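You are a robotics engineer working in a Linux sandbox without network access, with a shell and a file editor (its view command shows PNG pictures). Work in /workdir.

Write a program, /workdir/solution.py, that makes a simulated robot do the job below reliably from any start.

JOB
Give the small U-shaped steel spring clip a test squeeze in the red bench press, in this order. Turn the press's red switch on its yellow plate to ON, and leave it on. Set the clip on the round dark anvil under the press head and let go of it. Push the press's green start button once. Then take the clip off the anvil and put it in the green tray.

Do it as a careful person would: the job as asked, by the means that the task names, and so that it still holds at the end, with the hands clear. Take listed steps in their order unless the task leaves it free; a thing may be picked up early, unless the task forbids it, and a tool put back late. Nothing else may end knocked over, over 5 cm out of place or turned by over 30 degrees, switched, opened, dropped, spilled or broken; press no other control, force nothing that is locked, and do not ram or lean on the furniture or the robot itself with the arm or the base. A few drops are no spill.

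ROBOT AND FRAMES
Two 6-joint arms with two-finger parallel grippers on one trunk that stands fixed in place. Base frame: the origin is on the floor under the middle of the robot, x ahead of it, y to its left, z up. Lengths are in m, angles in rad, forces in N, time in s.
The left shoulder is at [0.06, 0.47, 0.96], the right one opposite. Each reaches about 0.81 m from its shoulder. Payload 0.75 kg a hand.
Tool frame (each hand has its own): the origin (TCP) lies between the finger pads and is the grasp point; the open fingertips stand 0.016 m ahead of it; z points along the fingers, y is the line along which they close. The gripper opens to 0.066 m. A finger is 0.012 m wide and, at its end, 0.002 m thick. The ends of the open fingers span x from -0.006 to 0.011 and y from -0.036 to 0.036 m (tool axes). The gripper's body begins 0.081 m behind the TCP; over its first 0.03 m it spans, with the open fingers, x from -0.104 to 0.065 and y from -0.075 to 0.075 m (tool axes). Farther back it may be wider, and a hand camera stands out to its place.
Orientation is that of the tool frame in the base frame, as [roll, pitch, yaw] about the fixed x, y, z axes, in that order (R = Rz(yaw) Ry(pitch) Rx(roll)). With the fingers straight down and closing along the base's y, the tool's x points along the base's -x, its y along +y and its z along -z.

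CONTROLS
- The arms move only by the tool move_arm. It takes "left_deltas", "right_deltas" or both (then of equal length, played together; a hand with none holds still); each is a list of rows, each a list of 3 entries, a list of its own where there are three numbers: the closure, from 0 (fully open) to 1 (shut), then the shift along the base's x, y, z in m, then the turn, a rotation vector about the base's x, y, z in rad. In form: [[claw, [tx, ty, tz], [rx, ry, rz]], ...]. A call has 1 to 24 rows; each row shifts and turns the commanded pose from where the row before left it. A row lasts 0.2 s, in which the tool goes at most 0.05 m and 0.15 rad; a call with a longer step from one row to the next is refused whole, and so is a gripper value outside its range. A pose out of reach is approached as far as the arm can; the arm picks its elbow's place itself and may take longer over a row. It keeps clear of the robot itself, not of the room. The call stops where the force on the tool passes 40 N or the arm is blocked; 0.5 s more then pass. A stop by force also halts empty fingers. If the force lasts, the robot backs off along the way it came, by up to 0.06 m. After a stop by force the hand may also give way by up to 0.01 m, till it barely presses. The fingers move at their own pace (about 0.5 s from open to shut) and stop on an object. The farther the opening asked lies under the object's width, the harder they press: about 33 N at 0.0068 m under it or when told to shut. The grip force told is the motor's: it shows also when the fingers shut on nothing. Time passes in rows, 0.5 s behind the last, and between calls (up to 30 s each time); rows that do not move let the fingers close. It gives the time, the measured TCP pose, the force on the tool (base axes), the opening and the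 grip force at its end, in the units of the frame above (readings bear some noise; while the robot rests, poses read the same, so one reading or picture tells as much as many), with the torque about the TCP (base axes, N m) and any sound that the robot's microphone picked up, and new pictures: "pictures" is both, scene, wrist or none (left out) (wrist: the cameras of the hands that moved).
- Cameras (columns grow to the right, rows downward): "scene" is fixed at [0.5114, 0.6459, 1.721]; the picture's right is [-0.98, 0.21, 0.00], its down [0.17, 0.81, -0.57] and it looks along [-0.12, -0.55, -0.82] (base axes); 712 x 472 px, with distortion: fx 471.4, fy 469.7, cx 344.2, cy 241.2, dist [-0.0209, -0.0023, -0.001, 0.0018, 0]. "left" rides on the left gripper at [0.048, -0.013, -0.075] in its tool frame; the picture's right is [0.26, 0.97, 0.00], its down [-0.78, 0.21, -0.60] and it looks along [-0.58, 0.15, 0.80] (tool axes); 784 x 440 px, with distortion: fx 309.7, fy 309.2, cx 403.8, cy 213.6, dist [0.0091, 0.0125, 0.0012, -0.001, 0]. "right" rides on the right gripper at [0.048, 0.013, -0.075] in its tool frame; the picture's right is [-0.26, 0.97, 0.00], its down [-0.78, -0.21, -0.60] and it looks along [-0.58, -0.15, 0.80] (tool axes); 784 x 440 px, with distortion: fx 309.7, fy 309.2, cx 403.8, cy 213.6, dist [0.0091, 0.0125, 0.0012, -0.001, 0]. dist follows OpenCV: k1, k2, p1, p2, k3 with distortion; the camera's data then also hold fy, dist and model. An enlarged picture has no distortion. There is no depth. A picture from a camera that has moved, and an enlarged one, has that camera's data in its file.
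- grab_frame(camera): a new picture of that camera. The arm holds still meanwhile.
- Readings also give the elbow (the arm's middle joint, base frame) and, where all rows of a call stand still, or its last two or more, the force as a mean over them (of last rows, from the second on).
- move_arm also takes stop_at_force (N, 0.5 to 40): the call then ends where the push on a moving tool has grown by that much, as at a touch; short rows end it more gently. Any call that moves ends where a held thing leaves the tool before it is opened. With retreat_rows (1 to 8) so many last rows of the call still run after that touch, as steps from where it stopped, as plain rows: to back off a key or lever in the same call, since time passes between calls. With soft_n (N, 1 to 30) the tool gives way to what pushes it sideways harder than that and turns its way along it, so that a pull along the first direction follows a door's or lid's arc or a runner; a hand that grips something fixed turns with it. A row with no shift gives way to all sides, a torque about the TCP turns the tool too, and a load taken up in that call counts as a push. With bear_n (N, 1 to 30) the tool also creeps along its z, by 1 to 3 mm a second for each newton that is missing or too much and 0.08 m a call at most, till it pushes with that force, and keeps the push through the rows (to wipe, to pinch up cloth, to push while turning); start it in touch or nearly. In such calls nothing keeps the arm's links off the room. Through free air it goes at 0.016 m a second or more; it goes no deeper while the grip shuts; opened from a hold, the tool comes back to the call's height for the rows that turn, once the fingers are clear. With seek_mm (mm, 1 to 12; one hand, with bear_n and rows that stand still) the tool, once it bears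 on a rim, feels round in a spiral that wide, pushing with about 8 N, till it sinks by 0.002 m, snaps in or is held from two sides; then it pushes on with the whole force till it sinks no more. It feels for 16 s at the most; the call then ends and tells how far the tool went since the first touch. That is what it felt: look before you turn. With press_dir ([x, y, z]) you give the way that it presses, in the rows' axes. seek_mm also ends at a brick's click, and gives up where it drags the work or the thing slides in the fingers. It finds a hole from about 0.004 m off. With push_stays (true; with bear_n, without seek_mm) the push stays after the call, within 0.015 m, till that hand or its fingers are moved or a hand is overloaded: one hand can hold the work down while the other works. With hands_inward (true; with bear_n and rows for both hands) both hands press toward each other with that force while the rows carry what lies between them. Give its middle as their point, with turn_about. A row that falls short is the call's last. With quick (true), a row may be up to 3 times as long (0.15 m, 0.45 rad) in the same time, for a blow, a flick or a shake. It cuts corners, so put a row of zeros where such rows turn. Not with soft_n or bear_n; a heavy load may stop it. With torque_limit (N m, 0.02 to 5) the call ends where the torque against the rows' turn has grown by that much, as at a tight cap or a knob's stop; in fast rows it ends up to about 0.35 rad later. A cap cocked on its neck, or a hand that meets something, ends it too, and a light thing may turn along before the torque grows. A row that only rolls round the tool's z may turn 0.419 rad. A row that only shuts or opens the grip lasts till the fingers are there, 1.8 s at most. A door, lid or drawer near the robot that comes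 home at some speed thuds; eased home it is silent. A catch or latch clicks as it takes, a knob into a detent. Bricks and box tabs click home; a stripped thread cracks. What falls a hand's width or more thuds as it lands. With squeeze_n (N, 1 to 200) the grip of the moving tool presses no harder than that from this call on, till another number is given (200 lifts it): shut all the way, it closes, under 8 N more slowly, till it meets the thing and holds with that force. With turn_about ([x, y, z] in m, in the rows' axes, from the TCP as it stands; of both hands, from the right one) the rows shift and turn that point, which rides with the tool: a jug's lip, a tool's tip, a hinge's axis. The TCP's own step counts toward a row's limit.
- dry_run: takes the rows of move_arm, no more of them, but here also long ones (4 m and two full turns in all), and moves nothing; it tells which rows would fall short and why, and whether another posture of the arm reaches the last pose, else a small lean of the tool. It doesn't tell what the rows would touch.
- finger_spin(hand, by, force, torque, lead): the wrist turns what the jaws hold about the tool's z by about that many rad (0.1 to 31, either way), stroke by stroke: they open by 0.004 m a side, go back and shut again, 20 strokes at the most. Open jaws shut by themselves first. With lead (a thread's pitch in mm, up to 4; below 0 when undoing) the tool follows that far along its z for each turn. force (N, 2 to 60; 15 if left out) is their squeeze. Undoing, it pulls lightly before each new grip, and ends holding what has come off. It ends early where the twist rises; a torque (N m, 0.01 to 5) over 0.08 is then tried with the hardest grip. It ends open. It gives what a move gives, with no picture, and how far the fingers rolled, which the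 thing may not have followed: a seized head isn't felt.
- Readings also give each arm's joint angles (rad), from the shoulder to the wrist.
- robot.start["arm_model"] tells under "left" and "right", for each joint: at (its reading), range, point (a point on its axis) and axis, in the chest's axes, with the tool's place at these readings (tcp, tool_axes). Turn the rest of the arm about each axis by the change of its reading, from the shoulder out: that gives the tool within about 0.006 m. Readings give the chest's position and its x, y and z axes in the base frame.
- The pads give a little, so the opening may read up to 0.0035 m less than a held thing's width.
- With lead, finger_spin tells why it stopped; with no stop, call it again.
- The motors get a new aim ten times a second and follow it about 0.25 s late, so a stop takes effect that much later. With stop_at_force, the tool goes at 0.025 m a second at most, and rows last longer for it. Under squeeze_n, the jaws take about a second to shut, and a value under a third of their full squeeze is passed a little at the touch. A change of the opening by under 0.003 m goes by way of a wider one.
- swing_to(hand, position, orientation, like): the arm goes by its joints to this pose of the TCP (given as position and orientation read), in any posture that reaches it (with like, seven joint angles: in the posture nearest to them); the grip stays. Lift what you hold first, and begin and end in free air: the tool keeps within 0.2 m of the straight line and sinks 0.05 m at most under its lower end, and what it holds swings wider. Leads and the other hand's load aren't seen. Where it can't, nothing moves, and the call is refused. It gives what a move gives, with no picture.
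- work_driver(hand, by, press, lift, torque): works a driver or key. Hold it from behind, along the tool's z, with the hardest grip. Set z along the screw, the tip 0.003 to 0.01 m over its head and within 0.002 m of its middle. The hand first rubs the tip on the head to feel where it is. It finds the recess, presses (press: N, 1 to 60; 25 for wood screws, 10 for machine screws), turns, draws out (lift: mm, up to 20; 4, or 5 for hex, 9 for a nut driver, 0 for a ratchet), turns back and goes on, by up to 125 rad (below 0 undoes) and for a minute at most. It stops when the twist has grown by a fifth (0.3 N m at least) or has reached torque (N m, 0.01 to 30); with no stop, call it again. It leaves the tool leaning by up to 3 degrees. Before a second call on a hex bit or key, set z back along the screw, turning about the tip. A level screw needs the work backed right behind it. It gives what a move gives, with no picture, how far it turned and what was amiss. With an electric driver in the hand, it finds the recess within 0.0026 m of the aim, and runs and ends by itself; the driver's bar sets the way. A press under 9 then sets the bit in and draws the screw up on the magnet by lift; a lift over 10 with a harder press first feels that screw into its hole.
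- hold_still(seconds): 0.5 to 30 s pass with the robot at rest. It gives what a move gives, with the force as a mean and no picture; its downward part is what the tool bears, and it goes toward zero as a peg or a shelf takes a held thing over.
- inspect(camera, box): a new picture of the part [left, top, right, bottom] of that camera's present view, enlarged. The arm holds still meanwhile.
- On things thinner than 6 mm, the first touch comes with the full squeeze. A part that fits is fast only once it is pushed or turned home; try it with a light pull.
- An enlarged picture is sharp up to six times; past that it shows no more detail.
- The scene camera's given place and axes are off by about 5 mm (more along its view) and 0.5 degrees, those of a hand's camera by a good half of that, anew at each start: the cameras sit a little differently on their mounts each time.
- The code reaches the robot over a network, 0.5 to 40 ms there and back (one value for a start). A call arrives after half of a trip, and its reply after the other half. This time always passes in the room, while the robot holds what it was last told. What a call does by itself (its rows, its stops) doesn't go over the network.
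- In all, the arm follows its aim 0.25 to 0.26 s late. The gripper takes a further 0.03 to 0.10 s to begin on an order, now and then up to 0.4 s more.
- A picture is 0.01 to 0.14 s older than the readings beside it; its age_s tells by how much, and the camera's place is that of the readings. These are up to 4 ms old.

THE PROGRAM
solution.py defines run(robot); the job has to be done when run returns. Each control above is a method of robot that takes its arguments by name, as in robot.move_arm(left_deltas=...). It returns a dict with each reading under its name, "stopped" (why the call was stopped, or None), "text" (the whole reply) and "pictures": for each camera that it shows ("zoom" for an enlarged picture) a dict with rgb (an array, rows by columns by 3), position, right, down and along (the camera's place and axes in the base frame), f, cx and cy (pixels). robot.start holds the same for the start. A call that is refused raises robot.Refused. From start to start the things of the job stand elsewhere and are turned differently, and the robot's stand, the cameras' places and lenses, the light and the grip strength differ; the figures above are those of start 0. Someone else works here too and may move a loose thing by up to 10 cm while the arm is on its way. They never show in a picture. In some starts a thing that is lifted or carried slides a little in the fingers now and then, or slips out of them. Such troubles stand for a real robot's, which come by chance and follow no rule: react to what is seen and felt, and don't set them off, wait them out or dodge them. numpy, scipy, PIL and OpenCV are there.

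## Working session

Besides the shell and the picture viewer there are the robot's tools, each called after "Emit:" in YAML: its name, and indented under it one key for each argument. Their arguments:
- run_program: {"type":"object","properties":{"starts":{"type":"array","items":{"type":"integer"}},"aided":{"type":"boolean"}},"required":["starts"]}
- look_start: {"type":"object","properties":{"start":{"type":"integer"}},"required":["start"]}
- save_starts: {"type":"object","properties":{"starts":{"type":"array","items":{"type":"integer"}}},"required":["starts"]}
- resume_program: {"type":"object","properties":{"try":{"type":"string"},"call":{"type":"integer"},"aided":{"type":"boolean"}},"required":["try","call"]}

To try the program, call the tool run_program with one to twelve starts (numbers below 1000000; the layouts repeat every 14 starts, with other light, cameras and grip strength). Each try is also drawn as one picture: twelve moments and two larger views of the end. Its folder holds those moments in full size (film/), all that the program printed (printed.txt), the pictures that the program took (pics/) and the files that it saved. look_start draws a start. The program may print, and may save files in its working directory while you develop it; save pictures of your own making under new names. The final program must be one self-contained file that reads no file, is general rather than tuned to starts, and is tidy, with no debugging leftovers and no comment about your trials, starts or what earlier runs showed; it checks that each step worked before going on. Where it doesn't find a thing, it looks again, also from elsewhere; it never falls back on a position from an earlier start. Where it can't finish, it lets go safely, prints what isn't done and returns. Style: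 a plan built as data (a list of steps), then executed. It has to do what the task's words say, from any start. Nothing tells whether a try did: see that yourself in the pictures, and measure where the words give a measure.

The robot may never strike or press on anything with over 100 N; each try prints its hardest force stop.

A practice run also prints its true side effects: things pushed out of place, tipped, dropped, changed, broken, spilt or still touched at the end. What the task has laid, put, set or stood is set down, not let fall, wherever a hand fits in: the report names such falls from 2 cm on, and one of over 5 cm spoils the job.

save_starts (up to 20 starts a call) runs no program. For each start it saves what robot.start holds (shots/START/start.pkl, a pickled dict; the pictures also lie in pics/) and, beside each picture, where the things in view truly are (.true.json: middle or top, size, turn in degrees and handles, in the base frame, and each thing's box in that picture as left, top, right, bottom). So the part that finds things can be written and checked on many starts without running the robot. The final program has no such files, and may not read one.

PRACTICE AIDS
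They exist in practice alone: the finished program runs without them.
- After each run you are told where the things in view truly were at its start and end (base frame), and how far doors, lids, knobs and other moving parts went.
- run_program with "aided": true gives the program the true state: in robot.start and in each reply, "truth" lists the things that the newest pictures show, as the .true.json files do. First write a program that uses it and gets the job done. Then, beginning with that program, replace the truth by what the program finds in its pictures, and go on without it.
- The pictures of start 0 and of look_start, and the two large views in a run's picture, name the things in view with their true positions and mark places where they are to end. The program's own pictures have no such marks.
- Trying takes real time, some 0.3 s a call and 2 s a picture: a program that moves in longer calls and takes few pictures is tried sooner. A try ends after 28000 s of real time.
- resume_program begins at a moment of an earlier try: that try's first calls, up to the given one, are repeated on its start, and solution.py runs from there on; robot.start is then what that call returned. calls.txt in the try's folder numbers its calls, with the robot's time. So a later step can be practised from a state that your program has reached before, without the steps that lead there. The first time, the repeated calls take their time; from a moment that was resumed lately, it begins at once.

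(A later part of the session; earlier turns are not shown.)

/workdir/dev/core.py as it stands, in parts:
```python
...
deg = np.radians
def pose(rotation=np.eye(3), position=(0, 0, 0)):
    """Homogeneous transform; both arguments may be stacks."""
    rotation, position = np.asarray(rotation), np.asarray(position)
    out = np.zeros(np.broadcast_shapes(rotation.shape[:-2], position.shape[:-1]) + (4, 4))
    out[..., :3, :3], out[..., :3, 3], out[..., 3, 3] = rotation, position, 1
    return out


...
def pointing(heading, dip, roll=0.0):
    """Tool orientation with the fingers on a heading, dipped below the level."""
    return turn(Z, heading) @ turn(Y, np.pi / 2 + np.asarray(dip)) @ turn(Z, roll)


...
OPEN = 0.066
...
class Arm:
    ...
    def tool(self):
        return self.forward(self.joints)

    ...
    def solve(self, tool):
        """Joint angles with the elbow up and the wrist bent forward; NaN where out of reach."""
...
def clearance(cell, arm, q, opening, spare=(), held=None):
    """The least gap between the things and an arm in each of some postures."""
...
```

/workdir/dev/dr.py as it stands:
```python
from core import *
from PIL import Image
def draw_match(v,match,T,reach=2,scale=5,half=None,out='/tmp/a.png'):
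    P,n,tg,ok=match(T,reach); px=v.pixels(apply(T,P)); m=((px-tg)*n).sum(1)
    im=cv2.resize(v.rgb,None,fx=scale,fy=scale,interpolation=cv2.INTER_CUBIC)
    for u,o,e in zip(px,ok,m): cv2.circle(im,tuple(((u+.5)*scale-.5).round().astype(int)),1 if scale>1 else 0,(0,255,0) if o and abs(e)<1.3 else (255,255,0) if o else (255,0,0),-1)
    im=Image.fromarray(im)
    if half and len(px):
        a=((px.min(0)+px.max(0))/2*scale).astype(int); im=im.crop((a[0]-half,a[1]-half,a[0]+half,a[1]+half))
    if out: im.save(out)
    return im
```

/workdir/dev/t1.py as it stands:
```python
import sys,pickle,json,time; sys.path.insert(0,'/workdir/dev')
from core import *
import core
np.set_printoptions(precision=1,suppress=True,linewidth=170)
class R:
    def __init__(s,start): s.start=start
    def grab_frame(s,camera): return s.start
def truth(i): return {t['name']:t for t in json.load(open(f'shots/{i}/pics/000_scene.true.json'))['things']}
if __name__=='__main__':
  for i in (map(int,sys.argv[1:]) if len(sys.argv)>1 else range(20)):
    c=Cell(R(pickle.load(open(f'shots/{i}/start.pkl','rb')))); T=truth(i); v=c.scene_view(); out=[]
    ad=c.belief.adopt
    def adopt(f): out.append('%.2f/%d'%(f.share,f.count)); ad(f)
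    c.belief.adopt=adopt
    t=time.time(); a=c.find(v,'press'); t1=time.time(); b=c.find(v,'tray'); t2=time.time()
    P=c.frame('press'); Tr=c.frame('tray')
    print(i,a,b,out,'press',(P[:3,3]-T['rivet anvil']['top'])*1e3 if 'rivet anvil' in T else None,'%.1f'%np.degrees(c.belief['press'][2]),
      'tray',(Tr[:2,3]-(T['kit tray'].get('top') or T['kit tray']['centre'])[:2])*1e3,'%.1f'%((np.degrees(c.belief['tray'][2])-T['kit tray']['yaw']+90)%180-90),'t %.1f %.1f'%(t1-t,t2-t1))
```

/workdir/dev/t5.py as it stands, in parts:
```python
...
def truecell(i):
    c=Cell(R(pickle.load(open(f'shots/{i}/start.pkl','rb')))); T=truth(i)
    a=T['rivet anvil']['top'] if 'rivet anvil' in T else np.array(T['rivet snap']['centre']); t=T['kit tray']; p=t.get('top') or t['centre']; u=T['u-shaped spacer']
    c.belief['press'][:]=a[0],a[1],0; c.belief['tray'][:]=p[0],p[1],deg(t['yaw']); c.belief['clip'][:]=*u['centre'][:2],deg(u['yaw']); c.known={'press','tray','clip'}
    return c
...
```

```bash
cd /workdir && cat parts/3_view.py
```

```text
# ---------------------------------------------------------------- pictures and fits

class View:
    """An undistorted picture with its camera. Transforms given to it lead into the camera's frame."""

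    def __init__(self, picture):
        self.focus = np.array([picture["f"], picture.get("fy", picture["f"])])
        self.centre = np.array([picture["cx"], picture["cy"]])
        self.rgb = np.ascontiguousarray(picture["rgb"])
        self.size = np.array(self.rgb.shape[1::-1])
        if picture.get("dist") is not None:
            matrix = np.vstack([np.c_[np.diag(self.focus), self.centre], (0, 0, 1)])
            maps = cv2.initUndistortRectifyMap(matrix, np.asarray(picture["dist"], float), None, matrix,
                                               tuple(self.size.tolist()), cv2.CV_32FC1)
            self.rgb = cv2.remap(self.rgb, *maps, cv2.INTER_CUBIC, borderMode=cv2.BORDER_REPLICATE)
        axes = np.array([picture["right"], picture["down"], picture["along"]]).T
        self.told = pose(Rotation.from_matrix(axes).as_matrix(), picture["position"])
        self.smooth = cv2.GaussianBlur(self.rgb.astype(np.float32), (0, 0), 0.8)
        self.grey, self.chroma = self.smooth.mean(2), -np.diff(self.smooth, axis=2)
        warm, yellowish = np.moveaxis(self.chroma / (self.grey[..., None] + 15), 2, 0)
        self.colours = np.select([warm < -0.3, yellowish > 0.6, warm > 0.35], [GREEN, YELLOW, RED], GREY)
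        self.hidden = np.zeros(self.grey.shape, np.uint8)
        slopes = np.stack([cv2.Sobel(self.smooth, cv2.CV_32F, i, 1 - i) / 8 for i in (1, 0)], -1)
        steepest = norm(slopes, axis=3).argmax(2)[..., None, None]
        self.slope = np.take_along_axis(slopes, steepest, 2)[:, :, 0]
        self.grain = max(1.0, 2.2 * np.percentile(norm(self.slope, axis=2), 35))

    def pixels(self, points):
        return points[..., :2] / np.maximum(points[..., 2:], 1e-3) * self.focus + self.centre

    def rays(self, pixels):
        return np.concatenate([(pixels - self.centre) / self.focus, np.ones_like(pixels[..., :1])], -1)

    def at(self, image, pixels):
        """The nearest pixels' values."""
        index = np.clip(np.rint(pixels), 0, self.size - 1).astype(int)
        return image[index[..., 1], index[..., 0]]

    def sample(self, image, pixels):
        """Interpolated values on a two-dimensional array of pixels."""
        return cv2.remap(image, np.clip(pixels, -9, 9999).astype(np.float32), None, cv2.INTER_LINEAR,
                         borderMode=cv2.BORDER_REPLICATE)

    def shows(self, pixels):
        return ((pixels > 2) & (pixels < self.size - 3)).all(-1) & (self.at(self.hidden, pixels) == 0)

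    def hide(self, points, margin):
        """Leave a convex body, and a margin of pixels round it, out of all fits."""
        points = points[points[:, 2] > 0.004]
        if len(points) > 2:
            hull = cv2.convexHull(np.clip(self.pixels(points), -9999, 9999).astype(np.int32))
            cv2.fillConvexPoly(self.hidden, hull, 1)
            cv2.polylines(self.hidden, [hull], True, 1, 2 * margin)

    def without(self, solids, transform, margin):
        other = copy.copy(self)
        other.hidden = self.hidden.copy()
        for solid in solids:
            other.hide(apply(transform, solid.points), margin)
        return other

    def normals(self, transform, points, directions):
        """Pixels of points on lines, and the lines' normals in the picture."""
        pixels = self.pixels(apply(transform, points))
        along = self.pixels(apply(transform, points + 1e-4 * directions)) - pixels
        return pixels, unit(along[..., ::-1] * (1, -1))


def strongest(view, pixels, normals, reach, response, least):
    """Where a response peaks within reach along each normal, and whether it clearly does."""
    steps = np.arange(-reach - 1, reach + 2)
    track = pixels[:, None] + steps[:, None] * normals[:, None]
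    value = response(track)
    peaks = (value[:, 1:-1] >= value[:, :-2]) & (value[:, 1:-1] > value[:, 2:]) & view.shows(track[:, 1:-1])
    best = (value[:, 1:-1] * peaks * np.exp(-0.5 * (steps[1:-1] / reach) ** 2)).argmax(1)
    rows = np.arange(len(best))
    a, b, c = (value[rows, best + k] for k in range(3))
    offset = steps[best + 1] + np.clip(0.5 * (a - c) / np.minimum(a - 2 * b + c, -1e-6), -0.5, 0.5)
    return pixels + offset[:, None] * normals, peaks[rows, best] & (b > least)


def silhouette(view, solids, transform):
    """Visible points where one colour of a model borders on another, with outward normals and both colours."""
    eye = inv(transform)[:3, 3]
    front = [s.faces[..., :3] @ eye + s.faces[..., 3] > 0 for s in solids]
    rims = [s.edges[f[:, 0] != f[:, 1]] for s, f in zip(solids, front)]
    owner, edges = np.repeat(np.arange(len(solids)), [len(r) for r in rims]), np.vstack(rims)
    points, index = beads(edges, 5 * norm(edges.mean(1) - eye, axis=1) / view.focus[0])
    seen = apply(transform, points)
    keep = (seen[:, 2] > 0.02) & view.shows(view.pixels(seen))
    points, owner, along = points[keep], owner[index[keep]], unit(edges[:, 1] - edges[:, 0])[index[keep]]
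    rays = points - eye
    outward = np.sign((np.cross(along, rays) * (points - np.array([s.points.mean(0) for s in solids])[owner])).sum(1))
    along = along * outward[:, None]
    pixel = np.cross(along, rays) / norm(np.cross(along, unit(rays)), axis=1, keepdims=True) / view.focus[0]
    colours = np.array([s.colour for s in solids] + [GREY])
    deep, inner, outer, far = (first_hit(solids, eye, rays + k * pixel)[1] for k in (-2.5, -0.2, 0.3, 2.5))
    inside, outside = colours[deep], colours[far]
    keep = (inner == owner) & (inside == colours[owner]) & (outside == colours[outer]) & (inside != outside)
    keep &= (inside != UNSURE) & (outside != UNSURE)
    return points[keep], *view.normals(transform, points[keep], along[keep]), inside[keep], outside[keep]


def colour_borders(view, solids):
    """Matcher that pairs a model's colour borders with those in the picture."""
    def match(transform, reach):
        points, pixels, normals, inside, outside = silhouette(view, solids, transform)
        if not len(points):
            return points, normals, pixels, np.zeros(0, bool)
        contrast = unit(CHROMA[inside] - CHROMA[outside])[:, None]

        def response(track):
            change = view.sample(view.chroma, track - normals[:, None]) - view.sample(view.chroma, track + normals[:, None])
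            return (change * contrast).sum(2)
        return points, normals, *strongest(view, pixels, normals, reach, response, 10)
    return match


def finger_borders(view, opening):
    """Matcher for the dark ends of the fingers."""
    ends = [Solid(f, RED) for f in both_fingers(FINGER_END, opening)]

    def match(transform, reach):
        points, pixels, normals = silhouette(view, ends, transform)[:3]
        keep = points[:, 2] > FINGER_END[:, 2].min() + 1e-4
        points, pixels, normals = points[keep], pixels[keep], normals[keep]

        def response(track):
            inner = view.sample(view.grey, track - normals[:, None])
            return (view.sample(view.grey, track + normals[:, None]) - inner) * (inner < 110)
        return points, normals, *strongest(view, pixels, normals, reach, response, 16)
    return match


def clip_outline(view, transform, gap):
    """Visible points on the clip's edges, so far apart as seen, with their pixels and the edges' normals."""
    eye, spans = inv(transform)[:3, 3], CLIP_EDGES[:, 1] - CLIP_EDGES[:, 0]
    points, index = beads(CLIP_EDGES, gap / (norm(np.cross(unit(spans), unit(eye)), axis=1) + 1e-3))
    t = (CLIP_SHEETS[:, :, None] + np.array([1e-5, -1e-5])[:, None, None] - points) / (eye - points + 1e-12)
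    free = ~(np.maximum(t.min(1).max(-1), 0) < t.max(1).min(-1)).any(0)
    points, (pixels, normals) = points[free], view.normals(transform, points[free], unit(spans)[index[free]])
    cells = np.rint(pixels * norm(eye) / (0.8 * gap * view.focus)) @ (8, 80000) + octant(normals)
    apart = np.unique(cells, return_index=True)[1]
    return points[apart], pixels[apart], normals[apart]


def octant(normals):
    return np.rint(np.arctan2(normals[:, 1], normals[:, 0]) * 8 / np.pi).astype(int) % 8


def clip_borders(view):
    """Matcher for the clip's edges, which may be lighter or darker than what lies behind them."""
    def match(transform, reach):
        points, pixels, normals = clip_outline(view, transform, 0.002)
        keep = view.shows(pixels)
        points, pixels, normals = points[keep], pixels[keep], normals[keep]
        if not len(points):
            return points, normals, pixels, np.zeros(0, bool)

        def response(track):
            slope = view.sample(view.slope, track)
            return np.sqrt(np.maximum(sharpness(slope, normals[:, None]), 0))
        return points, normals, *strongest(view, pixels, normals, reach, response, np.sqrt(view.grain))
    return match


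def sharpness(slope, normal):
    """How much steeper a picture is across an edge than along it."""
    across = slope[..., 0] * normal[..., 0] + slope[..., 1] * normal[..., 1]
    along = slope[..., 0] * normal[..., 1] - slope[..., 1] * normal[..., 0]
    return np.abs(across) - 1.5 * np.abs(along)


def edge_maps(view, slack):
    """For eight directions: where an edge lies within some pixels, less what chance would give."""
    maps = []
    for angle in np.arange(8) * np.pi / 8:
        edge = np.clip(sharpness(view.slope, np.array([np.cos(angle), np.sin(angle)], np.float32))
                       / view.grain - 0.7, 0, 2) * (view.hidden == 0) / 2
        edge = cv2.blur(edge.astype(np.float32), (3, 3))
        near = cv2.dilate(edge, np.ones((int(slack) + 1,) * 2))
        near = cv2.GaussianBlur(near, (0, 0), slack / 2)
        near -= 0.7 * cv2.blur(near, (int(20 * slack),) * 2)
        maps.append(np.pad(near[1:-1, 1:-1], 1))
    return np.array(maps)


def clip_scores(view, maps, transforms, offsets):
    """How well the clip's edges lie on the picture's, for each transform shifted by each offset."""
    scores = []
    for transform in transforms:
        points, _, normals = clip_outline(view, transform, 0.008)
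        x, y, z = np.float32(apply(transform, points).T)[:, None] + np.float32(offsets.T)[..., None]
        column, row = (np.clip(v / z * float(f) + float(c + 0.5), 0, n - 1).astype(np.int32)
                       for v, f, c, n in zip((x, y), view.focus, view.centre, view.size.tolist()))
        scores.append(maps[octant(normals), row, column].sum(1) / np.sqrt(len(points)))
    return np.array(scores)


def climb(score, steps, halvings):
    """Pattern search from zero for the highest score."""
    here = np.zeros(len(steps))
    best = score(here)
    for level in range(halvings + 1):
        for _ in range(12):
            start = best
            for move in np.vstack([np.diag(steps), -np.diag(steps)]) / 2 ** level:
                value = score(here + move)
                if value > best:
                    here, best = here + move, value
            if best == start:
                break
    return here, best


def overlay(view, solids, transform, moved, steps):
    """Move a model roughly onto its colours in the picture; gives the transform and the agreement."""
    rays = view.rays(np.stack(grid(*(np.arange(-60.0, n + 60, 8) for n in view.size)), -1))
    colours = np.array([s.colour for s in solids] + [GREY])
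    agreement = -np.inf
    for _ in range(3):
        back = inv(transform)
        depth, index = first_hit(solids, back[:3, 3], rays @ transform[:3, :3])
        if (index >= 0).sum() < 10:
            break
        points = apply(back, rays * np.where(index >= 0, depth, np.median(depth[index >= 0]))[:, None])
        keep = (colours[index] != UNSURE) & (np.min([s.distance(points) for s in solids], 0) < 0.12)
        points, expected = points[keep], colours[index[keep]]
        weight = (np.bincount(expected, minlength=UNSURE) + 40.0) ** -0.5 * np.isin(range(UNSURE), colours[:-1])
        weight[GREY] = 0

        def score(v):
            pixels = view.pixels(apply(moved(transform, v), points))
            seen = view.at(view.colours, pixels)
            return np.where(seen == expected, weight[seen], -0.7 * np.maximum(weight[seen], weight[expected])
                            )[view.shows(pixels)].sum() / (weight[expected].sum() + 1e-9)
        v, agreement = climb(score, np.array(steps), 4)
        transform = moved(transform, v)
    return transform, agreement


Fit = namedtuple("Fit", "mean cov share count")     # the share of so many edge points that lie as they should


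class Belief:
    """A joint Gaussian over named groups of unknowns."""

    def __init__(self, **sigmas):
        ends = np.cumsum([len(s) for s in sigmas.values()])
        self.slots = {name: slice(end - len(s), end) for (name, s), end in zip(sigmas.items(), ends)}
        self.mean, self.cov = np.zeros(ends[-1]), np.diag(np.concatenate(list(sigmas.values())) ** 2)

    def __getitem__(self, name):
        return self.mean[..., self.slots[name]]

    def widen(self, name, sigma):
        slot = self.slots[name]
        self.cov[slot, slot] += np.diag(np.square(sigma))

    def reset(self, name, mean, sigma):
        slot = self.slots[name]
        self.mean[slot], self.cov[slot], self.cov[:, slot] = mean, 0, 0
        self.widen(name, sigma)

    def restarted(self, name, mean, sigma):
        """A copy in which one group begins anew."""
        other = copy.deepcopy(self)
        other.reset(name, mean, sigma)
        return other

    def adopt(self, fit):
        self.mean, self.cov = fit.mean, fit.cov

    def fit(self, view, place, match, reaches, guess=None, tolerance=1.3):
        """The belief as it would be after fitting edges; place(belief) gives the model's transform."""
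        prior, stiffness = self.mean, inv(self.cov)
        trial = copy.copy(self)

        def placed(mean):
            trial.mean = mean
            return place(trial)
        mean = prior.copy()
        for reach in reaches:
            transform = placed(mean)
            points, normals, targets, found = match(transform if guess is None else guess, reach)
            if found.sum() < 8:
                return Fit(prior, self.cov, 0.0, len(points))

            def misses(transform):
                return ((view.pixels(apply(transform, points)) - targets) * normals).sum(-1)
            slopes = (misses(placed(mean + 1e-5 * np.eye(len(mean)))) - misses(transform)).T / 1e-5
            miss = misses(transform if guess is None else guess)
            for spread in (reach / 2, reach / 3, reach / 4, reach / 4):
                weight = found / (1 + (miss / max(spread, 0.7)) ** 2) ** 2 * min(0.3, 40 / found.sum())
                information = stiffness + slopes.T @ (weight[:, None] * slopes)
                mean = mean - np.linalg.solve(information, slopes.T @ (weight * misses(placed(mean)))
                                              + stiffness @ (mean - prior))
                miss = misses(placed(mean))
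            guess = None
        return Fit(mean, inv(information), (found & (np.abs(miss) < tolerance)).mean(), len(points))
```

```bash
cd /workdir && cat parts/4_cell.py; cat dev/spy.py dev/foot.py; ls dev; nproc
```

```text
# ---------------------------------------------------------------- what is where

USUAL_BENCH_HEIGHT = 0.86
JOINT_ERRORS = deg([1.5, 1, 1, 3, 1.5, 2])
JOINT_DRIFT = deg([0.3, 0.4, 0.4, 0.6, 0.5, 0.5])       # between two far-apart postures
SCENE_ERRORS = [0.004, 0.004, 0.007, 0.007, 0.007, 0.007]
LENS_ERRORS = [0.002, 0.002, 0.002, 0.004, 0.004, 0.004]
HELD_ERRORS = [0.01, 0.0005, 0.01, 0.002, 0.2, 0.002]
LOOSE = [0.03, 0.03, 0.3]                               # a place and an angle that are about to be fitted
WIDE = (14, 10, 7, 5, 4, 3, 3)                          # pixels searched round each edge, pass by pass
SHAPES = {"press": (PRESS, RED, [-20, 20]), "tray": (TRAY, GREEN, [0, 45, 90, 135])}     # and angles to try
TILE = 0.06


class Cell:
    """Where the things and the hands are, kept up to date from pictures."""

    def __init__(self, robot):
        self.robot = robot
        self.belief = Belief(left=JOINT_ERRORS, right=JOINT_ERRORS, scene=SCENE_ERRORS,
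                             bench=[1], press=LOOSE, tray=LOOSE, clip=LOOSE)
        self.belief.reset("bench", USUAL_BENCH_HEIGHT, [0.006])
        self.arms = [Arm(robot, side, self.belief) for side in ("left", "right")]
        self.scene = View(robot.start["pictures"]["scene"])
        self.known = set()                      # the things whose place is known
        self.rest, self.support = UPRIGHT, 0.0  # how the clip lies, and how far above the bench

    @property
    def bench(self):
        return self.belief["bench"][0]

    @property
    def holder(self):
        return next((arm for arm in self.arms if arm.held is not None), None)

    def frame(self, name, belief=None):
        belief = belief or self.belief
        x, y, yaw = np.moveaxis(belief[name], -1, 0)
        base = shift(x, y, belief["bench"][..., 0]) @ turn(Z, yaw)
        return base @ {"press": shift(z=-BENCH), "tray": np.eye(4), "clip": shift(z=self.support) @ RESTS[self.rest]}[name]

    def spot(self, name):
        return self.frame(name)[:3, 3]

    def local(self, name, points):
        return apply(inv(self.frame(name)), points)

    def ground(self, points):
        """Height above the bench of what lies under each point."""
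        press, tray = self.local("press", points)[:, :2], self.local("tray", points)[:, :2]
        return np.select([norm(press, axis=1) < ANVIL_RADIUS,
                          ((press > PRESS_BODY.low[:2]) & (press < PRESS_BODY.high[:2])).all(1),
                          (np.abs(tray) < TRAY_HALF[:2]).all(1) & ("tray" in self.known)],
                         [-BENCH, DECK - BENCH, TRAY_FLOOR], 0.0)

    def gaps(self, points, spare=()):
        """Distance from each point to the nearest known thing, up to 0.1."""
        gap = np.minimum(points[..., 2] - self.bench, 0.1)
        for name, solids in (("press", PRESS), ("tray", TRAY_WALLS), ("clip", [CLIP_BOX])):
            solids = [s for s in solids if s not in spare]
            if name in self.known and solids:
                local = self.local(name, points).astype(np.float32)
                near = Solid(box(np.min([s.low for s in solids], 0), np.max([s.high for s in solids], 0))
                             ).distance(local) < gap
                gap[near] = np.minimum(gap[near], np.min([s.distance(local[near]) for s in solids], 0))
        return gap

    # Pictures. view.eye(belief) is the camera's pose.

    def scene_view(self, middle=None, radius=0.0):
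        """A picture from the fixed camera with the arms left out; enlarged round a point, if one is given."""
        if middle is None:
            picture = self.robot.grab_frame(camera="scene")["pictures"]["scene"]
        else:
            seen = apply(inv(self.scene.told), [middle])[0]
            half = max(radius * self.scene.focus[0] / max(seen[2], 0.1), 45) * np.array([1.2, 0.9])
            low, high = (np.clip(self.scene.pixels(seen) + s * half, 0, self.scene.size - 1) for s in (-1, 1))
            if (high - low).min() < 40:
                return None
            picture = self.robot.inspect(camera="scene", box=[int(v) for v in (*low, *high)])["pictures"]["zoom"]
        view = View(picture)
        view.eye = lambda belief: view.told @ twist(belief["scene"])
        into = inv(view.eye(self.belief))
        for arm in self.arms:
            joints = np.array([arm.shoulder - (0, 0, 0.12), arm.shoulder, *arm.links(arm.joints),
                               (arm.tool @ shift(z=-0.12))[:3, 3]])
            limbs = [np.vstack([box(p - 0.035, p + 0.035) for p in pair]) for pair in zip(joints, joints[1:])]
            for part in limbs + [apply(arm.tool, p) for p in HAND_PARTS + both_fingers(FINGER, arm.opening)]:
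                view.hide(apply(into, part), int(0.012 * view.focus[0]))
        return view

    def hand_view(self, arm):
        """A picture from a hand's camera with the fingers left out."""
        view = View(self.robot.grab_frame(camera=arm.side)["pictures"][arm.side])
        reading = arm.reading = arm.solve(view.told @ arm.lens)
        if arm.last_look is not None:
            self.belief.widen(arm.side, JOINT_DRIFT * np.clip(norm(reading - arm.last_look), 0.2, 1))
        arm.last_look = reading
        if arm.opening > OPEN - 0.001:
            self.adjust_lens(arm, view)
        view.tool = arm.lens_error @ arm.lens
        view.eye = lambda belief: arm.forward(reading + belief[arm.side]) @ inv(view.tool)
        for finger in both_fingers(FINGER, arm.opening):
            view.hide(apply(view.tool, finger), 6)
        return view

    def adjust_lens(self, arm, view):
        """Find how the camera sits on the hand from the open fingers, seen against their lightest backgrounds."""
        arm.finger_pictures = arm.finger_pictures[-5:] + [view.grey]
        merged = copy.copy(view)
        merged.grey = np.percentile(arm.finger_pictures, 75, axis=0).astype(np.float32)
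        fit = Belief(lens=LENS_ERRORS).fit(merged, lambda b: twist(b["lens"]) @ arm.lens,
                                           finger_borders(merged, arm.opening), (25, 20) + WIDE)
        if fit.share > 0.45:
            arm.lens_error = twist(fit.mean)

    def placer(self, view, name):
        return lambda belief: inv(view.eye(belief)) @ self.frame(name, belief)

    # The press and the tray

    def find(self, view, name):
        """Search a picture for the press or the tray by its colour, and fit it."""
        solids, colour, yaws = SHAPES[name]
        if name == "tray":
            view = view.without(PRESS, self.placer(view, "press")(self.belief), 4)
        middle = np.mean([s.points.mean(0) for s in solids if s.colour == colour], 0)
        mask = cv2.morphologyEx((view.colours == colour).astype(np.uint8), cv2.MORPH_OPEN, np.ones((5, 5)))
        _, _, stats, centres = cv2.connectedComponentsWithStats(mask)
        eye, height = view.eye(self.belief), self.frame(name)[2, 3]
        fits = []
        for blob in np.argsort(-stats[1:, 4])[:3] + 1:
            ray = eye[:3, :3] @ view.rays(centres[blob])
            if stats[blob, 4] < 400 or ray[2] > -0.05:
                continue
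            spot = eye[:3, 3] + ray * (height + middle[2] - eye[2, 3]) / ray[2]
            starts = inv(eye) @ pose(position=spot) @ turn(Z, deg(yaws)) @ pose(position=-middle)
            for start in starts:
                transform = overlay(view, solids, start, sliding(middle), (0.04, 0.04, 0.2))[0]
                belief = self.belief.restarted(name, flat(eye @ transform), LOOSE)
                fits.append(belief.fit(view, self.placer(view, name), colour_borders(view, solids), WIDE))
        fits = [f for f in fits if f.share > 0.5 and f.count > 30]
        if fits:
            self.belief.adopt(max(fits, key=lambda f: f.share * f.count ** 0.5))
            self.known.add(name)
        return bool(fits)

    def follow_tray(self):
        """See whether the tray stands where it stood, and find it anew if not."""
        view = self.scene_view()
        free = view.without(PRESS, self.placer(view, "press")(self.belief), 4)
        belief = self.belief.restarted("tray", self.belief["tray"], LOOSE)
        fit = belief.fit(free, self.placer(view, "tray"), colour_borders(free, TRAY), WIDE)
        if fit.share > 0.7 and fit.count > 30:
            self.belief.adopt(fit)
        else:
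            self.find(view, "tray")

    def sight_press(self, view):
        """Correct a hand's place from the press in its picture."""
        place = self.placer(view, "press")
        start = place(self.belief)
        swivelled = overlay(view, PRESS, start, lambda t, v: twist((0, 0, 0, *v)) @ t, (0.04, 0.04, 0.04))[0]
        fits = [self.belief.fit(view, place, colour_borders(view, PRESS), WIDE, guess) for guess in (None, swivelled)]
        fit = max(fits, key=lambda f: f.share)
        good = fit.share > 0.5 and fit.count > 30
        if good:
            self.belief.adopt(fit)
        return good

    def switch_angle(self, view):
        """The angle of the white mark on the switch's bar, or None."""
        angle, radius = deg(np.arange(-70, 71, 2)), np.linspace(0.006, 0.015, 8)
        place = self.placer(view, "press")(self.belief)
        whiteness = view.smooth.min(2)
        scores = []
        for dy, dz in zip(*grid(*[np.arange(-0.002, 0.0021, 0.001)] * 2)):
            marks = place @ pose(position=SWITCH + (0, dy, dz)) @ turn(X, angle)
            mark, left, right = (view.sample(whiteness, view.pixels(apply(marks, np.stack(grid([0], [y], radius), -1))))
                                 for y in (0, 0.003, -0.003))
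            scores.append((mark - np.maximum(left, right)).mean(1))
        scores = np.max(scores, 0)
        self.quality = scores.max()
        return angle[scores.argmax()] if scores.max() > 15 else None

    def ram_gap(self, view):
        """How much of the red column shows in the way of the ram's stroke, seen from the front."""
        way = np.stack(grid([0], [-0.003, 0, 0.003], np.linspace(0.025, 0.052, 20)), -1)
        pixels = view.pixels(apply(self.placer(view, "press")(self.belief), way))
        return (view.at(view.colours, pixels) == RED).mean()

    # The clip

    def spot_clip(self, view, middle, radius):
        """Search a picture for the clip, lying in any way near a point, and fit it."""
        eye = view.eye(self.belief)
        maps = edge_maps(view, 0.0025 * view.focus[0] / norm(middle - eye[:3, 3]))
        rest, yaw = grid(range(len(RESTS)), deg(np.arange(0, 360, 12)))
        spots = self.open_spots(view, middle, radius, maps)
        tiles = np.unique(np.floor((spots - middle) / TILE + 0.5), axis=0, return_inverse=True)[1].ravel()
        guesses = []
        for tile in set(tiles):
            group = spots[tiles == tile]
            transforms = inv(eye) @ pose(position=group.mean(0)) @ turn(Z, yaw) @ RESTS[rest]
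            scores = clip_scores(view, maps, transforms, (group - group.mean(0)) @ eye[:3, :3])
            guesses += [(scores[i].max(), rest[i], group[scores[i].argmax()], yaw[i])
                        for i in np.argsort(-scores.max(1))[:12]]
        x, y, angle = self.belief["clip"]
        if norm(middle[:2] - (x, y)) < radius:
            spot = np.array([x, y, self.bench + self.support])
            guesses += [(np.inf, self.rest, spot, angle), (np.inf, self.rest, spot, angle + np.pi)]
        before, fits = (self.rest, self.support), []
        for _, self.rest, spot, angle in distinct(guesses, 10):
            self.support = spot[2] - self.bench
            belief = self.belief.restarted("clip", (*spot[:2], angle), LOOSE)
            fits.append((*fit_clip(belief, view, self.placer(view, "clip")), self.rest, self.support))
        quality, fit, self.rest, self.support = max(fits, key=lambda f: f[0], default=(0, None, *before))
        self.quality = (round(quality, 2), fit and round(fit.share, 2), fit and fit.count)
        if quality < 0.25 or fit.share < 0.55:
            self.rest, self.support = before
            self.known.discard("clip")
            return False
        self.belief.adopt(fit)
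        self.known.add("clip")
        return True

    def expect_clip(self, place):
        self.rest = np.argmax(RESTS[:, Z, :3] @ place[Z, :3])
        foot = place @ inv(RESTS[self.rest])
        self.support = self.ground(foot[None, :3, 3])[0]
        self.belief.reset("clip", flat(foot), LOOSE)

    def sight_held(self, arm, view):
        """Find how the clip sits between the fingers, in which it may have slid and tilted."""
        pitch, across = deg(np.arange(-48, 49, 6)), np.arange(-0.018, 0.019, 0.002)
        offsets = np.stack(grid(across, [0], across), -1)
        maps = edge_maps(view, 0.002 * view.focus[0] / norm(view.tool[:3, 3]))
        scores = clip_scores(view, maps, view.tool @ turn(Y, pitch) @ arm.held, offsets @ view.tool[:3, :3].T)
        guesses = [(*offsets[scores[i].argmax()], 0, pitch[i], 0) for i in np.argsort(-scores.max(1))[:4]]
        unknown = Belief(slide=HELD_ERRORS)
        quality, fit = max((fit_clip(unknown.restarted("slide", guess, HELD_ERRORS), view,
                                     lambda b: view.tool @ twist(b["slide"]) @ arm.held)
                            for guess in [np.zeros(6)] + guesses), key=lambda f: f[0])
        self.quality = (round(quality, 2), fit and round(fit.share, 2), fit and fit.count)
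        if fit.share > 0.5:
            arm.held = twist(fit.mean) @ arm.held
        return fit.share > 0.5

    def open_spots(self, view, middle, radius, maps):
        """Points near a middle where the clip could lie, in sight and with edges round them."""
        steps = np.arange(-radius, radius + 0.001, 0.003)
        spots = np.stack(grid(middle[0] + steps, middle[1] + steps, [self.bench]), -1)
        spots[:, 2] += self.ground(spots)
        eye, centres = view.eye(self.belief), spots + (0, 0, 0.015)
        seen = apply(inv(eye), centres)
        size = int(0.05 * view.focus[0] / norm(middle - eye[:3, 3])) + 1
        edges = np.array([view.at(cv2.blur(m, (size, size)), view.pixels(seen)) for m in maps])
        busy = np.max([np.minimum(edges, np.roll(edges, k, 0)) for k in (3, 4)], (0, 1)) > 0.01
        keep = busy & (seen[:, 2] > 0.04) & view.shows(view.pixels(seen)) & (self.gaps(centres, [CLIP_BOX]) > 0.006)
        spots, tops = spots[keep], centres[keep] + (0, 0, 0.01)
        for name, solids in (("press", PRESS), ("tray", TRAY_WALLS)):
            start = self.local(name, [eye[:3, 3]])[0]
            keep = first_hit(solids, start, self.local(name, tops) - start)[0] > 1
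            spots, tops = spots[keep], tops[keep]
        return spots


def fit_clip(belief, view, place):
    """The clip's edges fitted to a picture: the quality of the fit, and the fit."""
    millimetre = 0.001 * view.focus[0] / norm(place(belief)[:3, 3])
    reaches = [max(int(round(mm * millimetre)), 2) for mm in (4, 3, 2, 1.5, 1, 1)]
    fit = belief.fit(view, place, clip_borders(view), reaches, tolerance=max(0.7 * millimetre, 0.8))
    return fit.count * (fit.share - 0.4) / 100, fit


def distinct(guesses, count):
    """The best guesses at the clip's rest, spot and angle, without near repeats."""
    kept = []
    for guess in sorted(guesses, key=lambda g: -g[0]):
        if len(kept) < count and not any(guess[1] == k[1] and norm(guess[2] - k[2]) < 0.004
                                         and np.cos(guess[3] - k[3]) > 0.95 for k in kept):
            kept.append(guess)
    return kept


def sliding(middle):
    """Moves of a model on the bench: two shifts, and a turn about its middle."""
    return lambda t, v: t @ pose(position=middle + (v[0], v[1], 0)) @ turn(Z, v[2]) @ pose(position=-middle)


def flat(transform):
    return transform[0, 3], transform[1, 3], np.arctan2(transform[1, 0], transform[0, 0])


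"""Development logging: writes log.txt and log.pkl (pictures, state, truth) into the run folder."""
import pickle,time,copy,traceback,numpy as np
def go(G,run,robot):
    np.set_printoptions(precision=1,suppress=True,linewidth=200)
    f=open('log.txt','w'); t0=time.time(); S=dict(n=0,pic=0,truth={},last=None,clock=0,job=None); recs=[]
    def L(*a): print('%4.0f c%-3d %5.1f'%(time.time()-t0,S['n'],S['clock']),*a,file=f); f.flush()
    def note(r):
        for t in r.get('truth') or []: S['truth'][t['name']]=t
        S['clock']=r.get('clock',S['clock'])
    note(robot.start)
    class Proxy:
        start=robot.start; Refused=robot.Refused
        def __getattr__(s,name):
            def call(**k):
                r=getattr(robot,name)(**k); S['n']+=1; note(r)
                if r.get('pictures'): S['pic']+=1; S['last']=list(r['pictures'].values())[0]
                if name in('move_arm','hold_still'):
                    extra={k2:v for k2,v in r.items() if not k2.startswith(('left','right','chest')) and k2 not in('clock','text','truth','pictures','stops so far') and v}
                    h='left' if 'left_deltas' in k else 'right'; rows=k.get(h+'_deltas',[])
                    L('    ',name,h[0],len(rows),'claw %.2f'%(rows[-1][0] if rows else 0),'w %.1f'%(1e3*r[h+'_gripper_width']),'F',np.array(r[h+'_ft_force']),extra or '')
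                return r
            return call
    Cell,Job,Arm=G['Cell'],G['Job'],G['Arm']
    def state(c): return dict(mean=c.belief.mean.copy(),cov=c.belief.cov.copy(),known=set(c.known),rest=c.rest,support=c.support,arms=[{k:copy.copy(getattr(a,k)) for k in('reading','opening','held','lens','lens_error')} for a in c.arms])
    def cliperr(c):
        t=S['truth'].get('u-shaped spacer'); a=S['truth'].get('rivet anvil')
        if not t or not a or 'top' not in a: return 'at %s'%(c.frame('clip')[:3,3]*1e3)
        e=c.local('press',[c.frame('clip')[:3,3]])[0]-(np.array(t['centre'])-a['top'])
        return 'err %s yaw %.1f (true %s %s tilt %s)'%(e*1e3,(np.degrees(c.belief['clip'][2]-c.belief['press'][2])-t['yaw']+180)%360-180,(np.array(t['centre'])-a['top'])*1e3,t['yaw'],t.get('tilt'))
    def wrap(cls,name,after,before=None):
        if not hasattr(cls,name) and not (isinstance(cls,dict) and name in cls): return
        fn=cls[name] if isinstance(cls,dict) else getattr(cls,name)
        def w(*a,**k):
            pre=before(*a,**k) if before else None; t=time.time()
            r=fn(*a,**k)
            if after: after(r,pre,time.time()-t,*a,**k)
            return r
        if isinstance(cls,dict): cls[name]=w
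        else: setattr(cls,name,w)
    def viewed(r,pre,t,c,*a,**k):
        if r is not None: r.pic=S['last']; r.no=S['pic']; r.side=a[0].side if a and hasattr(a[0],'side') else None; r.truth=copy.deepcopy(S['truth'])
    wrap(Cell,'scene_view',viewed); wrap(Cell,'hand_view',viewed)
    def rec(kind,view,pre,args,res): recs.append(dict(kind=kind,pic=view.pic,no=view.no,side=view.side,state=pre,args=args,res=res,truth=view.truth,hidden=np.packbits(view.hidden)))
    wrap(Cell,'find',lambda r,pre,t,c,v,n:(rec('find',v,pre,n,r),L('find',n,'#%d'%v.no,r,c.belief[n]*[1e3,1e3,57.3],'t%.1f'%t)),lambda c,*a:state(c))
    last={}
    wrap(G['Belief'],'fit',lambda r,*a,**k:last.setdefault('fits',[]).append(r))
    def sp(r,pre,t,c,v):
        rec('press',v,pre,None,r); arm=[a for a in c.arms if a.side==v.side][0]; b=copy.copy(c.belief); b.mean=pre['mean']
        rel=lambda b:(np.linalg.inv(c.frame('press',b))@arm.forward(arm.reading+b[arm.side]))
        m,s=G['difference'](rel(b),rel(c.belief))
        L('press #%d'%v.no,r,['%.2f/%d'%(x.share,x.count) for x in last['fits'][-2:]],'moved',m*1e3,np.degrees(s),'dq',np.degrees(c.belief[arm.side]),'lens',arm.lens_error[:3,3]*1e3,'t%.1f'%t)
    wrap(Cell,'sight_press',sp,lambda c,*a:state(c))
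    wrap(Cell,'spot_clip',lambda r,pre,t,c,v,*a,**k:(rec('clip',v,pre,a,r),L('clip #%d'%v.no,v.side,r,'q %.2f %.2f %d'%tuple(x or 0 for x in getattr(c,'quality',(0,0,0))),'rest',c.rest,cliperr(c) if r else '','t%.1f'%t)),lambda c,*a,**k:state(c))
    def sh(r,pre,t,c,arm,v):
        rec('held',v,pre,None,r); h=pre['arms'][c.arms.index(arm)]['held']; m,s=G['difference'](h,arm.held); L('held #%d'%v.no,r,'q %.2f %.2f %d'%tuple(x or 0 for x in getattr(c,'quality',(0,0,0))),'slid',m*1e3,np.degrees(s),'t%.1f'%t)
    wrap(Cell,'sight_held',sh,lambda c,*a:state(c))
    wrap(Cell,'switch_angle',lambda r,pre,t,c,v:(rec('switch',v,pre,None,r),L('switch #%d'%v.no,None if r is None else round(np.degrees(r)),'q %.0f'%getattr(c,'quality',-1),'true',S['truth'].get('rivet press power switch',{}).get('now'))),lambda c,*a:state(c))
    wrap(Cell,'ram_gap',lambda r,pre,t,c,v:L('ram gap %.2f'%r,'true',S['truth'].get('rivet snap',{}).get('now')))
    wrap(Cell,'follow_tray',lambda r,pre,t,c:L('tray',c.belief['tray']*[1e3,1e3,57.3],['%.2f/%d'%(x.share,x.count) for x in last['fits'][-1:]],'t%.1f'%t))
    def d(arm,T): return '(%.2f,%.2f,%.2f) h%.0f d%.0f q%s'%(*T[:3,3],np.degrees(np.arctan2(T[1,2],T[0,2])),np.degrees(np.arcsin(-T[2,2])),np.degrees(arm.solve(T)).round().astype(int))
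    wrap(G,'next_transfer',lambda r,pre,t,c,*a:L('PLAN',r[0].side,'w%.0f'%(r[1].width*1e3),d(r[0],c.frame('clip')@r[1].tool),'->',d(r[0],r[2]@r[1].tool),'tot %.1f t%.1f'%(getattr(c,'total',-1),t)))
    wrap(G,'travel',None,lambda c,arm,goal,*a,**k:L('travel',arm.side,d(arm,goal)))
    def st(r,pre,t,arm,goal,*a):
        m,s=G['difference'](arm.tool,goal); L('  settled',m*1e3,np.degrees(s))
    wrap(Arm,'settle',st)
    moves=[]
    def fo(r,pre,t,arm,path,pace,touching=False):
        aim=np.atleast_2d(path)[-1]-arm.belief[arm.side]; moves.append(dict(side=arm.side,aim=aim,c0=pre[0],r0=pre[1],c1=arm.command,r1=arm.reading,touching=touching,n=S['n']))
        if touching: L('   touch err',np.degrees(aim-arm.reading),G['difference'](arm.tool,arm.forward(np.atleast_2d(path)[-1]))[0]*1e3,{k[-9:]:v.get('now') for k,v in S['truth'].items() if k.startswith('rivet') and 'now' in v})
    wrap(Arm,'follow',fo,lambda arm,*a,**k:(arm.command,arm.reading))
    for n in('pick','put','locate_clip','recover','search_by_hand','let_go'): wrap(Job,n,None,lambda *a,n=n,**k:L('==',n))
    saves={}
    def dump(job):
        c=job.cell
        return copy.deepcopy(dict(cell={k:v for k,v in vars(c).items() if k not in('robot','arms','scene','belief')},mean=c.belief.mean,cov=c.belief.cov,
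            arms=[{k:v for k,v in vars(a).items() if k not in('robot','belief')} for a in c.arms],job={k:v for k,v in vars(job).items() if k not in('robot','cell','active')}))
    import os
    if os.path.exists('/workdir/dev/resume.txt') and robot.start.get('clock',0)>0:
        run_name,call=open('/workdir/dev/resume.txt').read().split(); old=pickle.load(open(f'/workdir/runs/{run_name}/log.pkl','rb')); name,sv=old['saves'][int(call)]
        Proxy.start=old['start']; note(old['start']); note(robot.start); init=Job.__init__
        def init2(job,r):
            init(job,r); c=job.cell; vars(c).update(sv['cell']); c.belief.mean,c.belief.cov=sv['mean'],sv['cov']; vars(job).update(sv['job'])
            for a,v in zip(c.arms,sv['arms']): vars(a).update(v)
        Job.__init__=init2; del G['PLAN'][:[p[0] for p in G['PLAN']].index(name)]; S['n']=int(call); del old
    for i,step in enumerate(G['PLAN']):
        def w(job,*a,fn=step[1],name=step[0]):
            L('=====',name); saves[S['n']]=(name,dump(job))
            return fn(job,*a)
        G['PLAN'][i]=(step[0],w,*step[2:])
    def pr(*a): L('PRINT',*a); print(*a)
    G['print']=pr
    try: run(Proxy())
    except Exception: L(traceback.format_exc()); print(traceback.format_exc()[-600:])
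    finally:
        L('end'); pickle.dump(dict(start=Proxy.start,recs=recs,moves=moves,saves=saves),open('log.pkl','wb'))


# ==== development footer
import sys as _sys
_sys.path.insert(0, "/workdir/dev")
import spy as _spy
_run = run
def run(robot):
    _spy.go(globals(), _run, robot)
__pycache__
ba.py
build.sh
cal.pkl
core.py
dr.py
fit1.py
fit2.py
fit3.py
fit4.py
foot.py
foot2.py
k.py
mont.py
replay.py
shape.py
spy.py
t1.py
t10.py
t11.py
t12.py
t13.py
t14.py
t2.py
t3.py
t4.py
t5.py
t6.py
t7.py
t8.py
t9.py
v.py
x.py
2
```

```bash
cd /workdir && ls runs runs/013 | head -50; cat dev/t5.py; cat dev/t14.py; cat dev/replay.py
```

```text
runs:
002_start15
003_start16
003_start18
003_start8
004_start0
005_start16
005_start2
005_start9
006_start3
007_start0
008_start0
009_start0
009_start1
010_start0
010_start1
011_start0
011_start1
012_start1
013_start2
013_start3
013_start4
013_start5
013_start6
013_start7
from t1 import *
def truecell(i):
    c=Cell(R(pickle.load(open(f'shots/{i}/start.pkl','rb')))); T=truth(i)
    a=T['rivet anvil']['top'] if 'rivet anvil' in T else np.array(T['rivet snap']['centre']); t=T['kit tray']; p=t.get('top') or t['centre']; u=T['u-shaped spacer']
    c.belief['press'][:]=a[0],a[1],0; c.belief['tray'][:]=p[0],p[1],deg(t['yaw']); c.belief['clip'][:]=*u['centre'][:2],deg(u['yaw']); c.known={'press','tray','clip'}
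    return c
def desc(c,arm,g,P):
    o=[]
    for F in (c.frame('clip'),P):
        T=F@g.tool; q=arm.solve(T); o.append('(%.2f,%.2f) h%4.0f d%3.0f %s s%.1f c%2.0f'%(T[0,3],T[1,3],np.degrees(np.arctan2(T[1,2],T[0,2])),np.degrees(np.arcsin(-T[2,2])),'F' if T[2,0]>0 else 'U',arm.strain(q),1e3*clearance(c,arm,q,wide_for(g.width),[CLIP_BOX])))
    return f'{arm.side[0]} w{g.width*1e3:.0f} k{g.cost} '+' -> '.join(o)+' tot %.1f'%c.total
def setclip(c,P):
    c.rest=int(np.argmax(RESTS[:,2,:3]@P[2,:3])); F=P@inv(RESTS[c.rest]); c.belief['clip'][:]=flat(F); c.support=F[2,3]-c.bench
if __name__=='__main__':
  for i in (map(int,sys.argv[1:]) if len(sys.argv)>1 else range(14)):
    c=truecell(i); print('start',i,c.belief['press'][:2]*100,len(free_spots(c)))
    anv=placements(c.frame('press')[None,:3,3],[UPRIGHT])
    tr=placements(apply(c.frame('tray'),np.stack(grid([-0.08,0,0.08],[-0.035,0.035],[TRAY_FLOOR]),-1)),[UPRIGHT])
    for tg in (anv,tr):
        for k in range(5):
            t=time.time()
            try: arm,g,P=next_transfer(c,tg,0)
            except Trouble as e: print('  ',e); setclip(c,tg[0]); break
            print('  ',desc(c,arm,g,P),'t %.1f'%(time.time()-t)); setclip(c,P)
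            if (np.abs(tg-P).max((1,2))<1e-6).any(): break
from replay import *
import glob
np.set_printoptions(precision=2)
allrows=[]
for f in sorted(glob.glob('/workdir/runs/01[13]*/log.pkl')):
    log=pickle.load(open(f,'rb')); c=Cell(R(log['start']))
    for arm in c.arms:
        M=[m for m in log['moves'] if m['side']==arm.side and not m['touching']]
        if len(M)<12: continue
        q=np.array([m['r1'] for m in M]); dq=q-np.array([m['r0'] for m in M]); lag=np.degrees(q-np.array([m['c1'] for m in M]))
        e,w=arm.links(q); t=arm.forward(q)[:,:3,3]; h=lambda p:((p-arm.shoulder)[:,:2]*unit((w-arm.shoulder)[:,:2])).sum(1)
        com=0.55*w+0.2*e+0.25*t
        out=f[14:25]+arm.side[0]
        for j,lever in ((1,h(com)),(2,h(0.7*w+0.3*t)-h(e))):
            k=np.abs(dq[:,j])>deg(0.4); s=np.sign(dq[k,j]); L=lever[k]
            A=np.c_[np.ones(k.sum()),L,-s,-s*L]; x=np.linalg.lstsq(A,lag[k,j],rcond=None)[0]; 
            x2=np.linalg.lstsq(A[:,[0,1,3]],lag[k,j],rcond=None)[0]
            out+=' | n%d %s sd %.2f'%(k.sum(),x,(A@x-lag[k,j]).std())
        print(out)
import sys,pickle,time,os; sys.path.insert(0,'/workdir/dev')
from dr import *
import core
np.set_printoptions(precision=1,suppress=True,linewidth=190)
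class R:
    def __init__(s,start): s.start=start
def load(run):
    log=pickle.load(open(f'/workdir/runs/{run}/log.pkl','rb')); log['cell']=Cell(R(log['start'])); return log
def restore(log,rec):
    c=log['cell']; st=rec['state']; c.belief.mean,c.belief.cov=st['mean'].copy(),st['cov'].copy(); c.known=set(st['known']); c.rest,c.support=st['rest'],st['support']
    for a,v in zip(c.arms,st['arms']): vars(a).update(v)
    v=View(rec['pic']); v.hidden=np.unpackbits(rec['hidden'])[:v.hidden.size].reshape(v.hidden.shape).copy(); arm=None
    if rec['side']:
        arm=[a for a in c.arms if a.side==rec['side']][0]; reading=arm.reading; v.tool=arm.lens_error@arm.lens
        v.eye=lambda b: arm.forward(reading+b[arm.side])@inv(v.tool)
    else: v.eye=lambda b: v.told@twist(b['scene'])
    return c,v,arm
def mont(ims,cols,scale=1):
    w=int(max(i.size[0] for i in ims)*scale);h=int(max(i.size[1] for i in ims)*scale)
    M=Image.new('RGB',(w*cols,h*((len(ims)+cols-1)//cols)))
    for k,i in enumerate(ims): M.paste(i.resize((int(i.size[0]*scale),int(i.size[1]*scale)),Image.LANCZOS),((k%cols)*w,(k//cols)*h))
    M.save('/tmp/v.png')
if __name__=='__main__':
    ims=[]
    for spec in sys.argv[1:]:
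        run,nos=spec.split(':'); log=load(run)
        for no in nos.split(','):
            for rec in [r for r in log['recs'] if r['no']==int(no) and r['kind'] in('clip','held')]:
                c,v,arm=restore(log,rec)
                if rec['kind']=='clip': ok=c.spot_clip(v,*rec["args"][:2]); T=c.placer(v,'clip')(c.belief)
                else: ok=c.sight_held(arm,v); T=v.tool@arm.held
                print(no,rec['kind'],ok,'q %.2f %.2f %d'%tuple(x or 0 for x in c.quality),'grain %.1f'%v.grain,c.belief['clip']*[1e3,1e3,57.3])
                v.rgb=np.where(v.hidden[...,None]>0,v.rgb*.6+(0,0,60),v.rgb).astype(np.uint8)
                ims.append(Image.fromarray(v.rgb)); ims.append(draw_match(v,clip_borders(v),T,2,3,280,None))
    mont(ims,2 if len(ims)<6 else 4,1 if len(ims)<6 else .62)ls: cannot access 'runs/013': No such file or directory
```

View /workdir/shots/4/pics/000_scene.png

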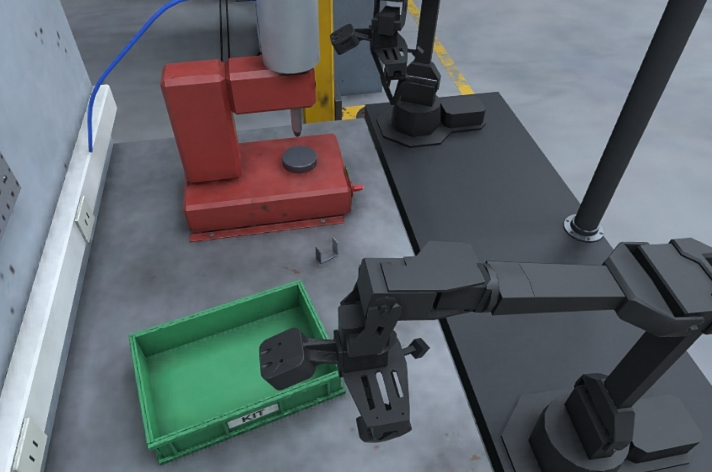

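```bash
cd /workdir && cat dev/t1.py | head -30; cat runs/013_start4/log.txt | head -20; cat > dev/t15.py <<'EOF'
from t5 import *
for i in range(20):
    c=truecell(i)
    out='%2d press %s '%(i,(c.belief['press'][:2]*100).round(1))
    for arm in c.arms:
        goal = pose(position=arm.shoulder + (0.18, 0, 0.21)) @ pointing(0, deg(90))
        q=np.linspace(arm.joints,arm.solve(goal),20)
        g=clearance(c,arm,q,OPEN)
        out+='| %s at %s gap0 %.0f min %.0f end %.0f '%(arm.side[0],(arm.tool[:3,3]*100).round(0),g[0]*1e3,g.min()*1e3,g[-1]*1e3)
    print(out)
EOF
export OMP_NUM_THREADS=1; PYTHONPATH=dev python3 dev/t15.py
```

```text
import sys,pickle,json,time; sys.path.insert(0,'/workdir/dev')
from core import *
import core
np.set_printoptions(precision=1,suppress=True,linewidth=170)
class R:
    def __init__(s,start): s.start=start
    def grab_frame(s,camera): return s.start
def truth(i): return {t['name']:t for t in json.load(open(f'shots/{i}/pics/000_scene.true.json'))['things']}
if __name__=='__main__':
  for i in (map(int,sys.argv[1:]) if len(sys.argv)>1 else range(20)):
    c=Cell(R(pickle.load(open(f'shots/{i}/start.pkl','rb')))); T=truth(i); v=c.scene_view(); out=[]
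    ad=c.belief.adopt
    def adopt(f): out.append('%.2f/%d'%(f.share,f.count)); ad(f)
    c.belief.adopt=adopt
    t=time.time(); a=c.find(v,'press'); t1=time.time(); b=c.find(v,'tray'); t2=time.time()
    P=c.frame('press'); Tr=c.frame('tray')
    print(i,a,b,out,'press',(P[:3,3]-T['rivet anvil']['top'])*1e3 if 'rivet anvil' in T else None,'%.1f'%np.degrees(c.belief['press'][2]),
      'tray',(Tr[:2,3]-(T['kit tray'].get('top') or T['kit tray']['centre'])[:2])*1e3,'%.1f'%((np.degrees(c.belief['tray'][2])-T['kit tray']['yaw']+90)%180-90),'t %.1f %.1f'%(t1-t,t2-t1))
   1 c0     0.0 ===== find the press, the tray and the clip
   5 c1     0.0 find press #1 True [ 406.8 -231.7    0. ] t1.9
   5 c1     0.0 travel left (0.24,0.47,1.17) h0 d90 q[  0 -29  96   0 113   0]
   7 c2     3.7      move_arm l 6 claw 0.00 w 65.7 F [8.7 1.7 9.8] 
   7 c3     4.5      move_arm l 1 claw 0.00 w 65.7 F [5.6 1.1 9.8] 
   7 c3     4.5   settled [ 1.  -0.6 -0.5] [-0.2 -0.  -0.3]
   7 c3     4.5 travel right (0.24,-0.47,1.17) h0 d90 q[  0 -29  96   0 113   0]
   7 c3     4.5 PRINT Trouble, trying to find the press, the tray and the clip: there is no way to move the right arm there.
   7 c3     4.5 == recover
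   7 c3     4.5 ===== find the press, the tray and the clip
  10 c4     4.5 find press #2 True [ 407.1 -231.8   -0. ] t1.2
  10 c4     4.5 travel right (0.24,-0.47,1.17) h0 d90 q[  0 -29  96   0 113   0]
  10 c4     4.5 PRINT Trouble, trying to find the press, the tray and the clip: there is no way to move the right arm there.
  10 c4     4.5 == recover
  10 c4     4.5 ===== find the press, the tray and the clip
  13 c5     4.5 find press #3 True [ 407.1 -231.8   -0. ] t1.3
  13 c5     4.5 travel right (0.24,-0.47,1.17) h0 d90 q[  0 -29  96   0 113   0]
  14 c5     4.5 PRINT Trouble, trying to find the press, the tray and the clip: there is no way to move the right arm there.
  14 c5     4.5 == recover
  14 c5     4.5 ===== find the press, the tray and the clipTraceback (most recent call last):
  File "/workdir/dev/t15.py", line 1, in <module>
    from t5 import *
  File "/workdir/dev/t5.py", line 1, in <module>
    from t1 import *
  File "/workdir/dev/t1.py", line 2, in <module>
    from core import *
  File "/workdir/dev/core.py", line 12, in <module>
    import cv2
ModuleNotFoundError: No module named 'cv2'
```

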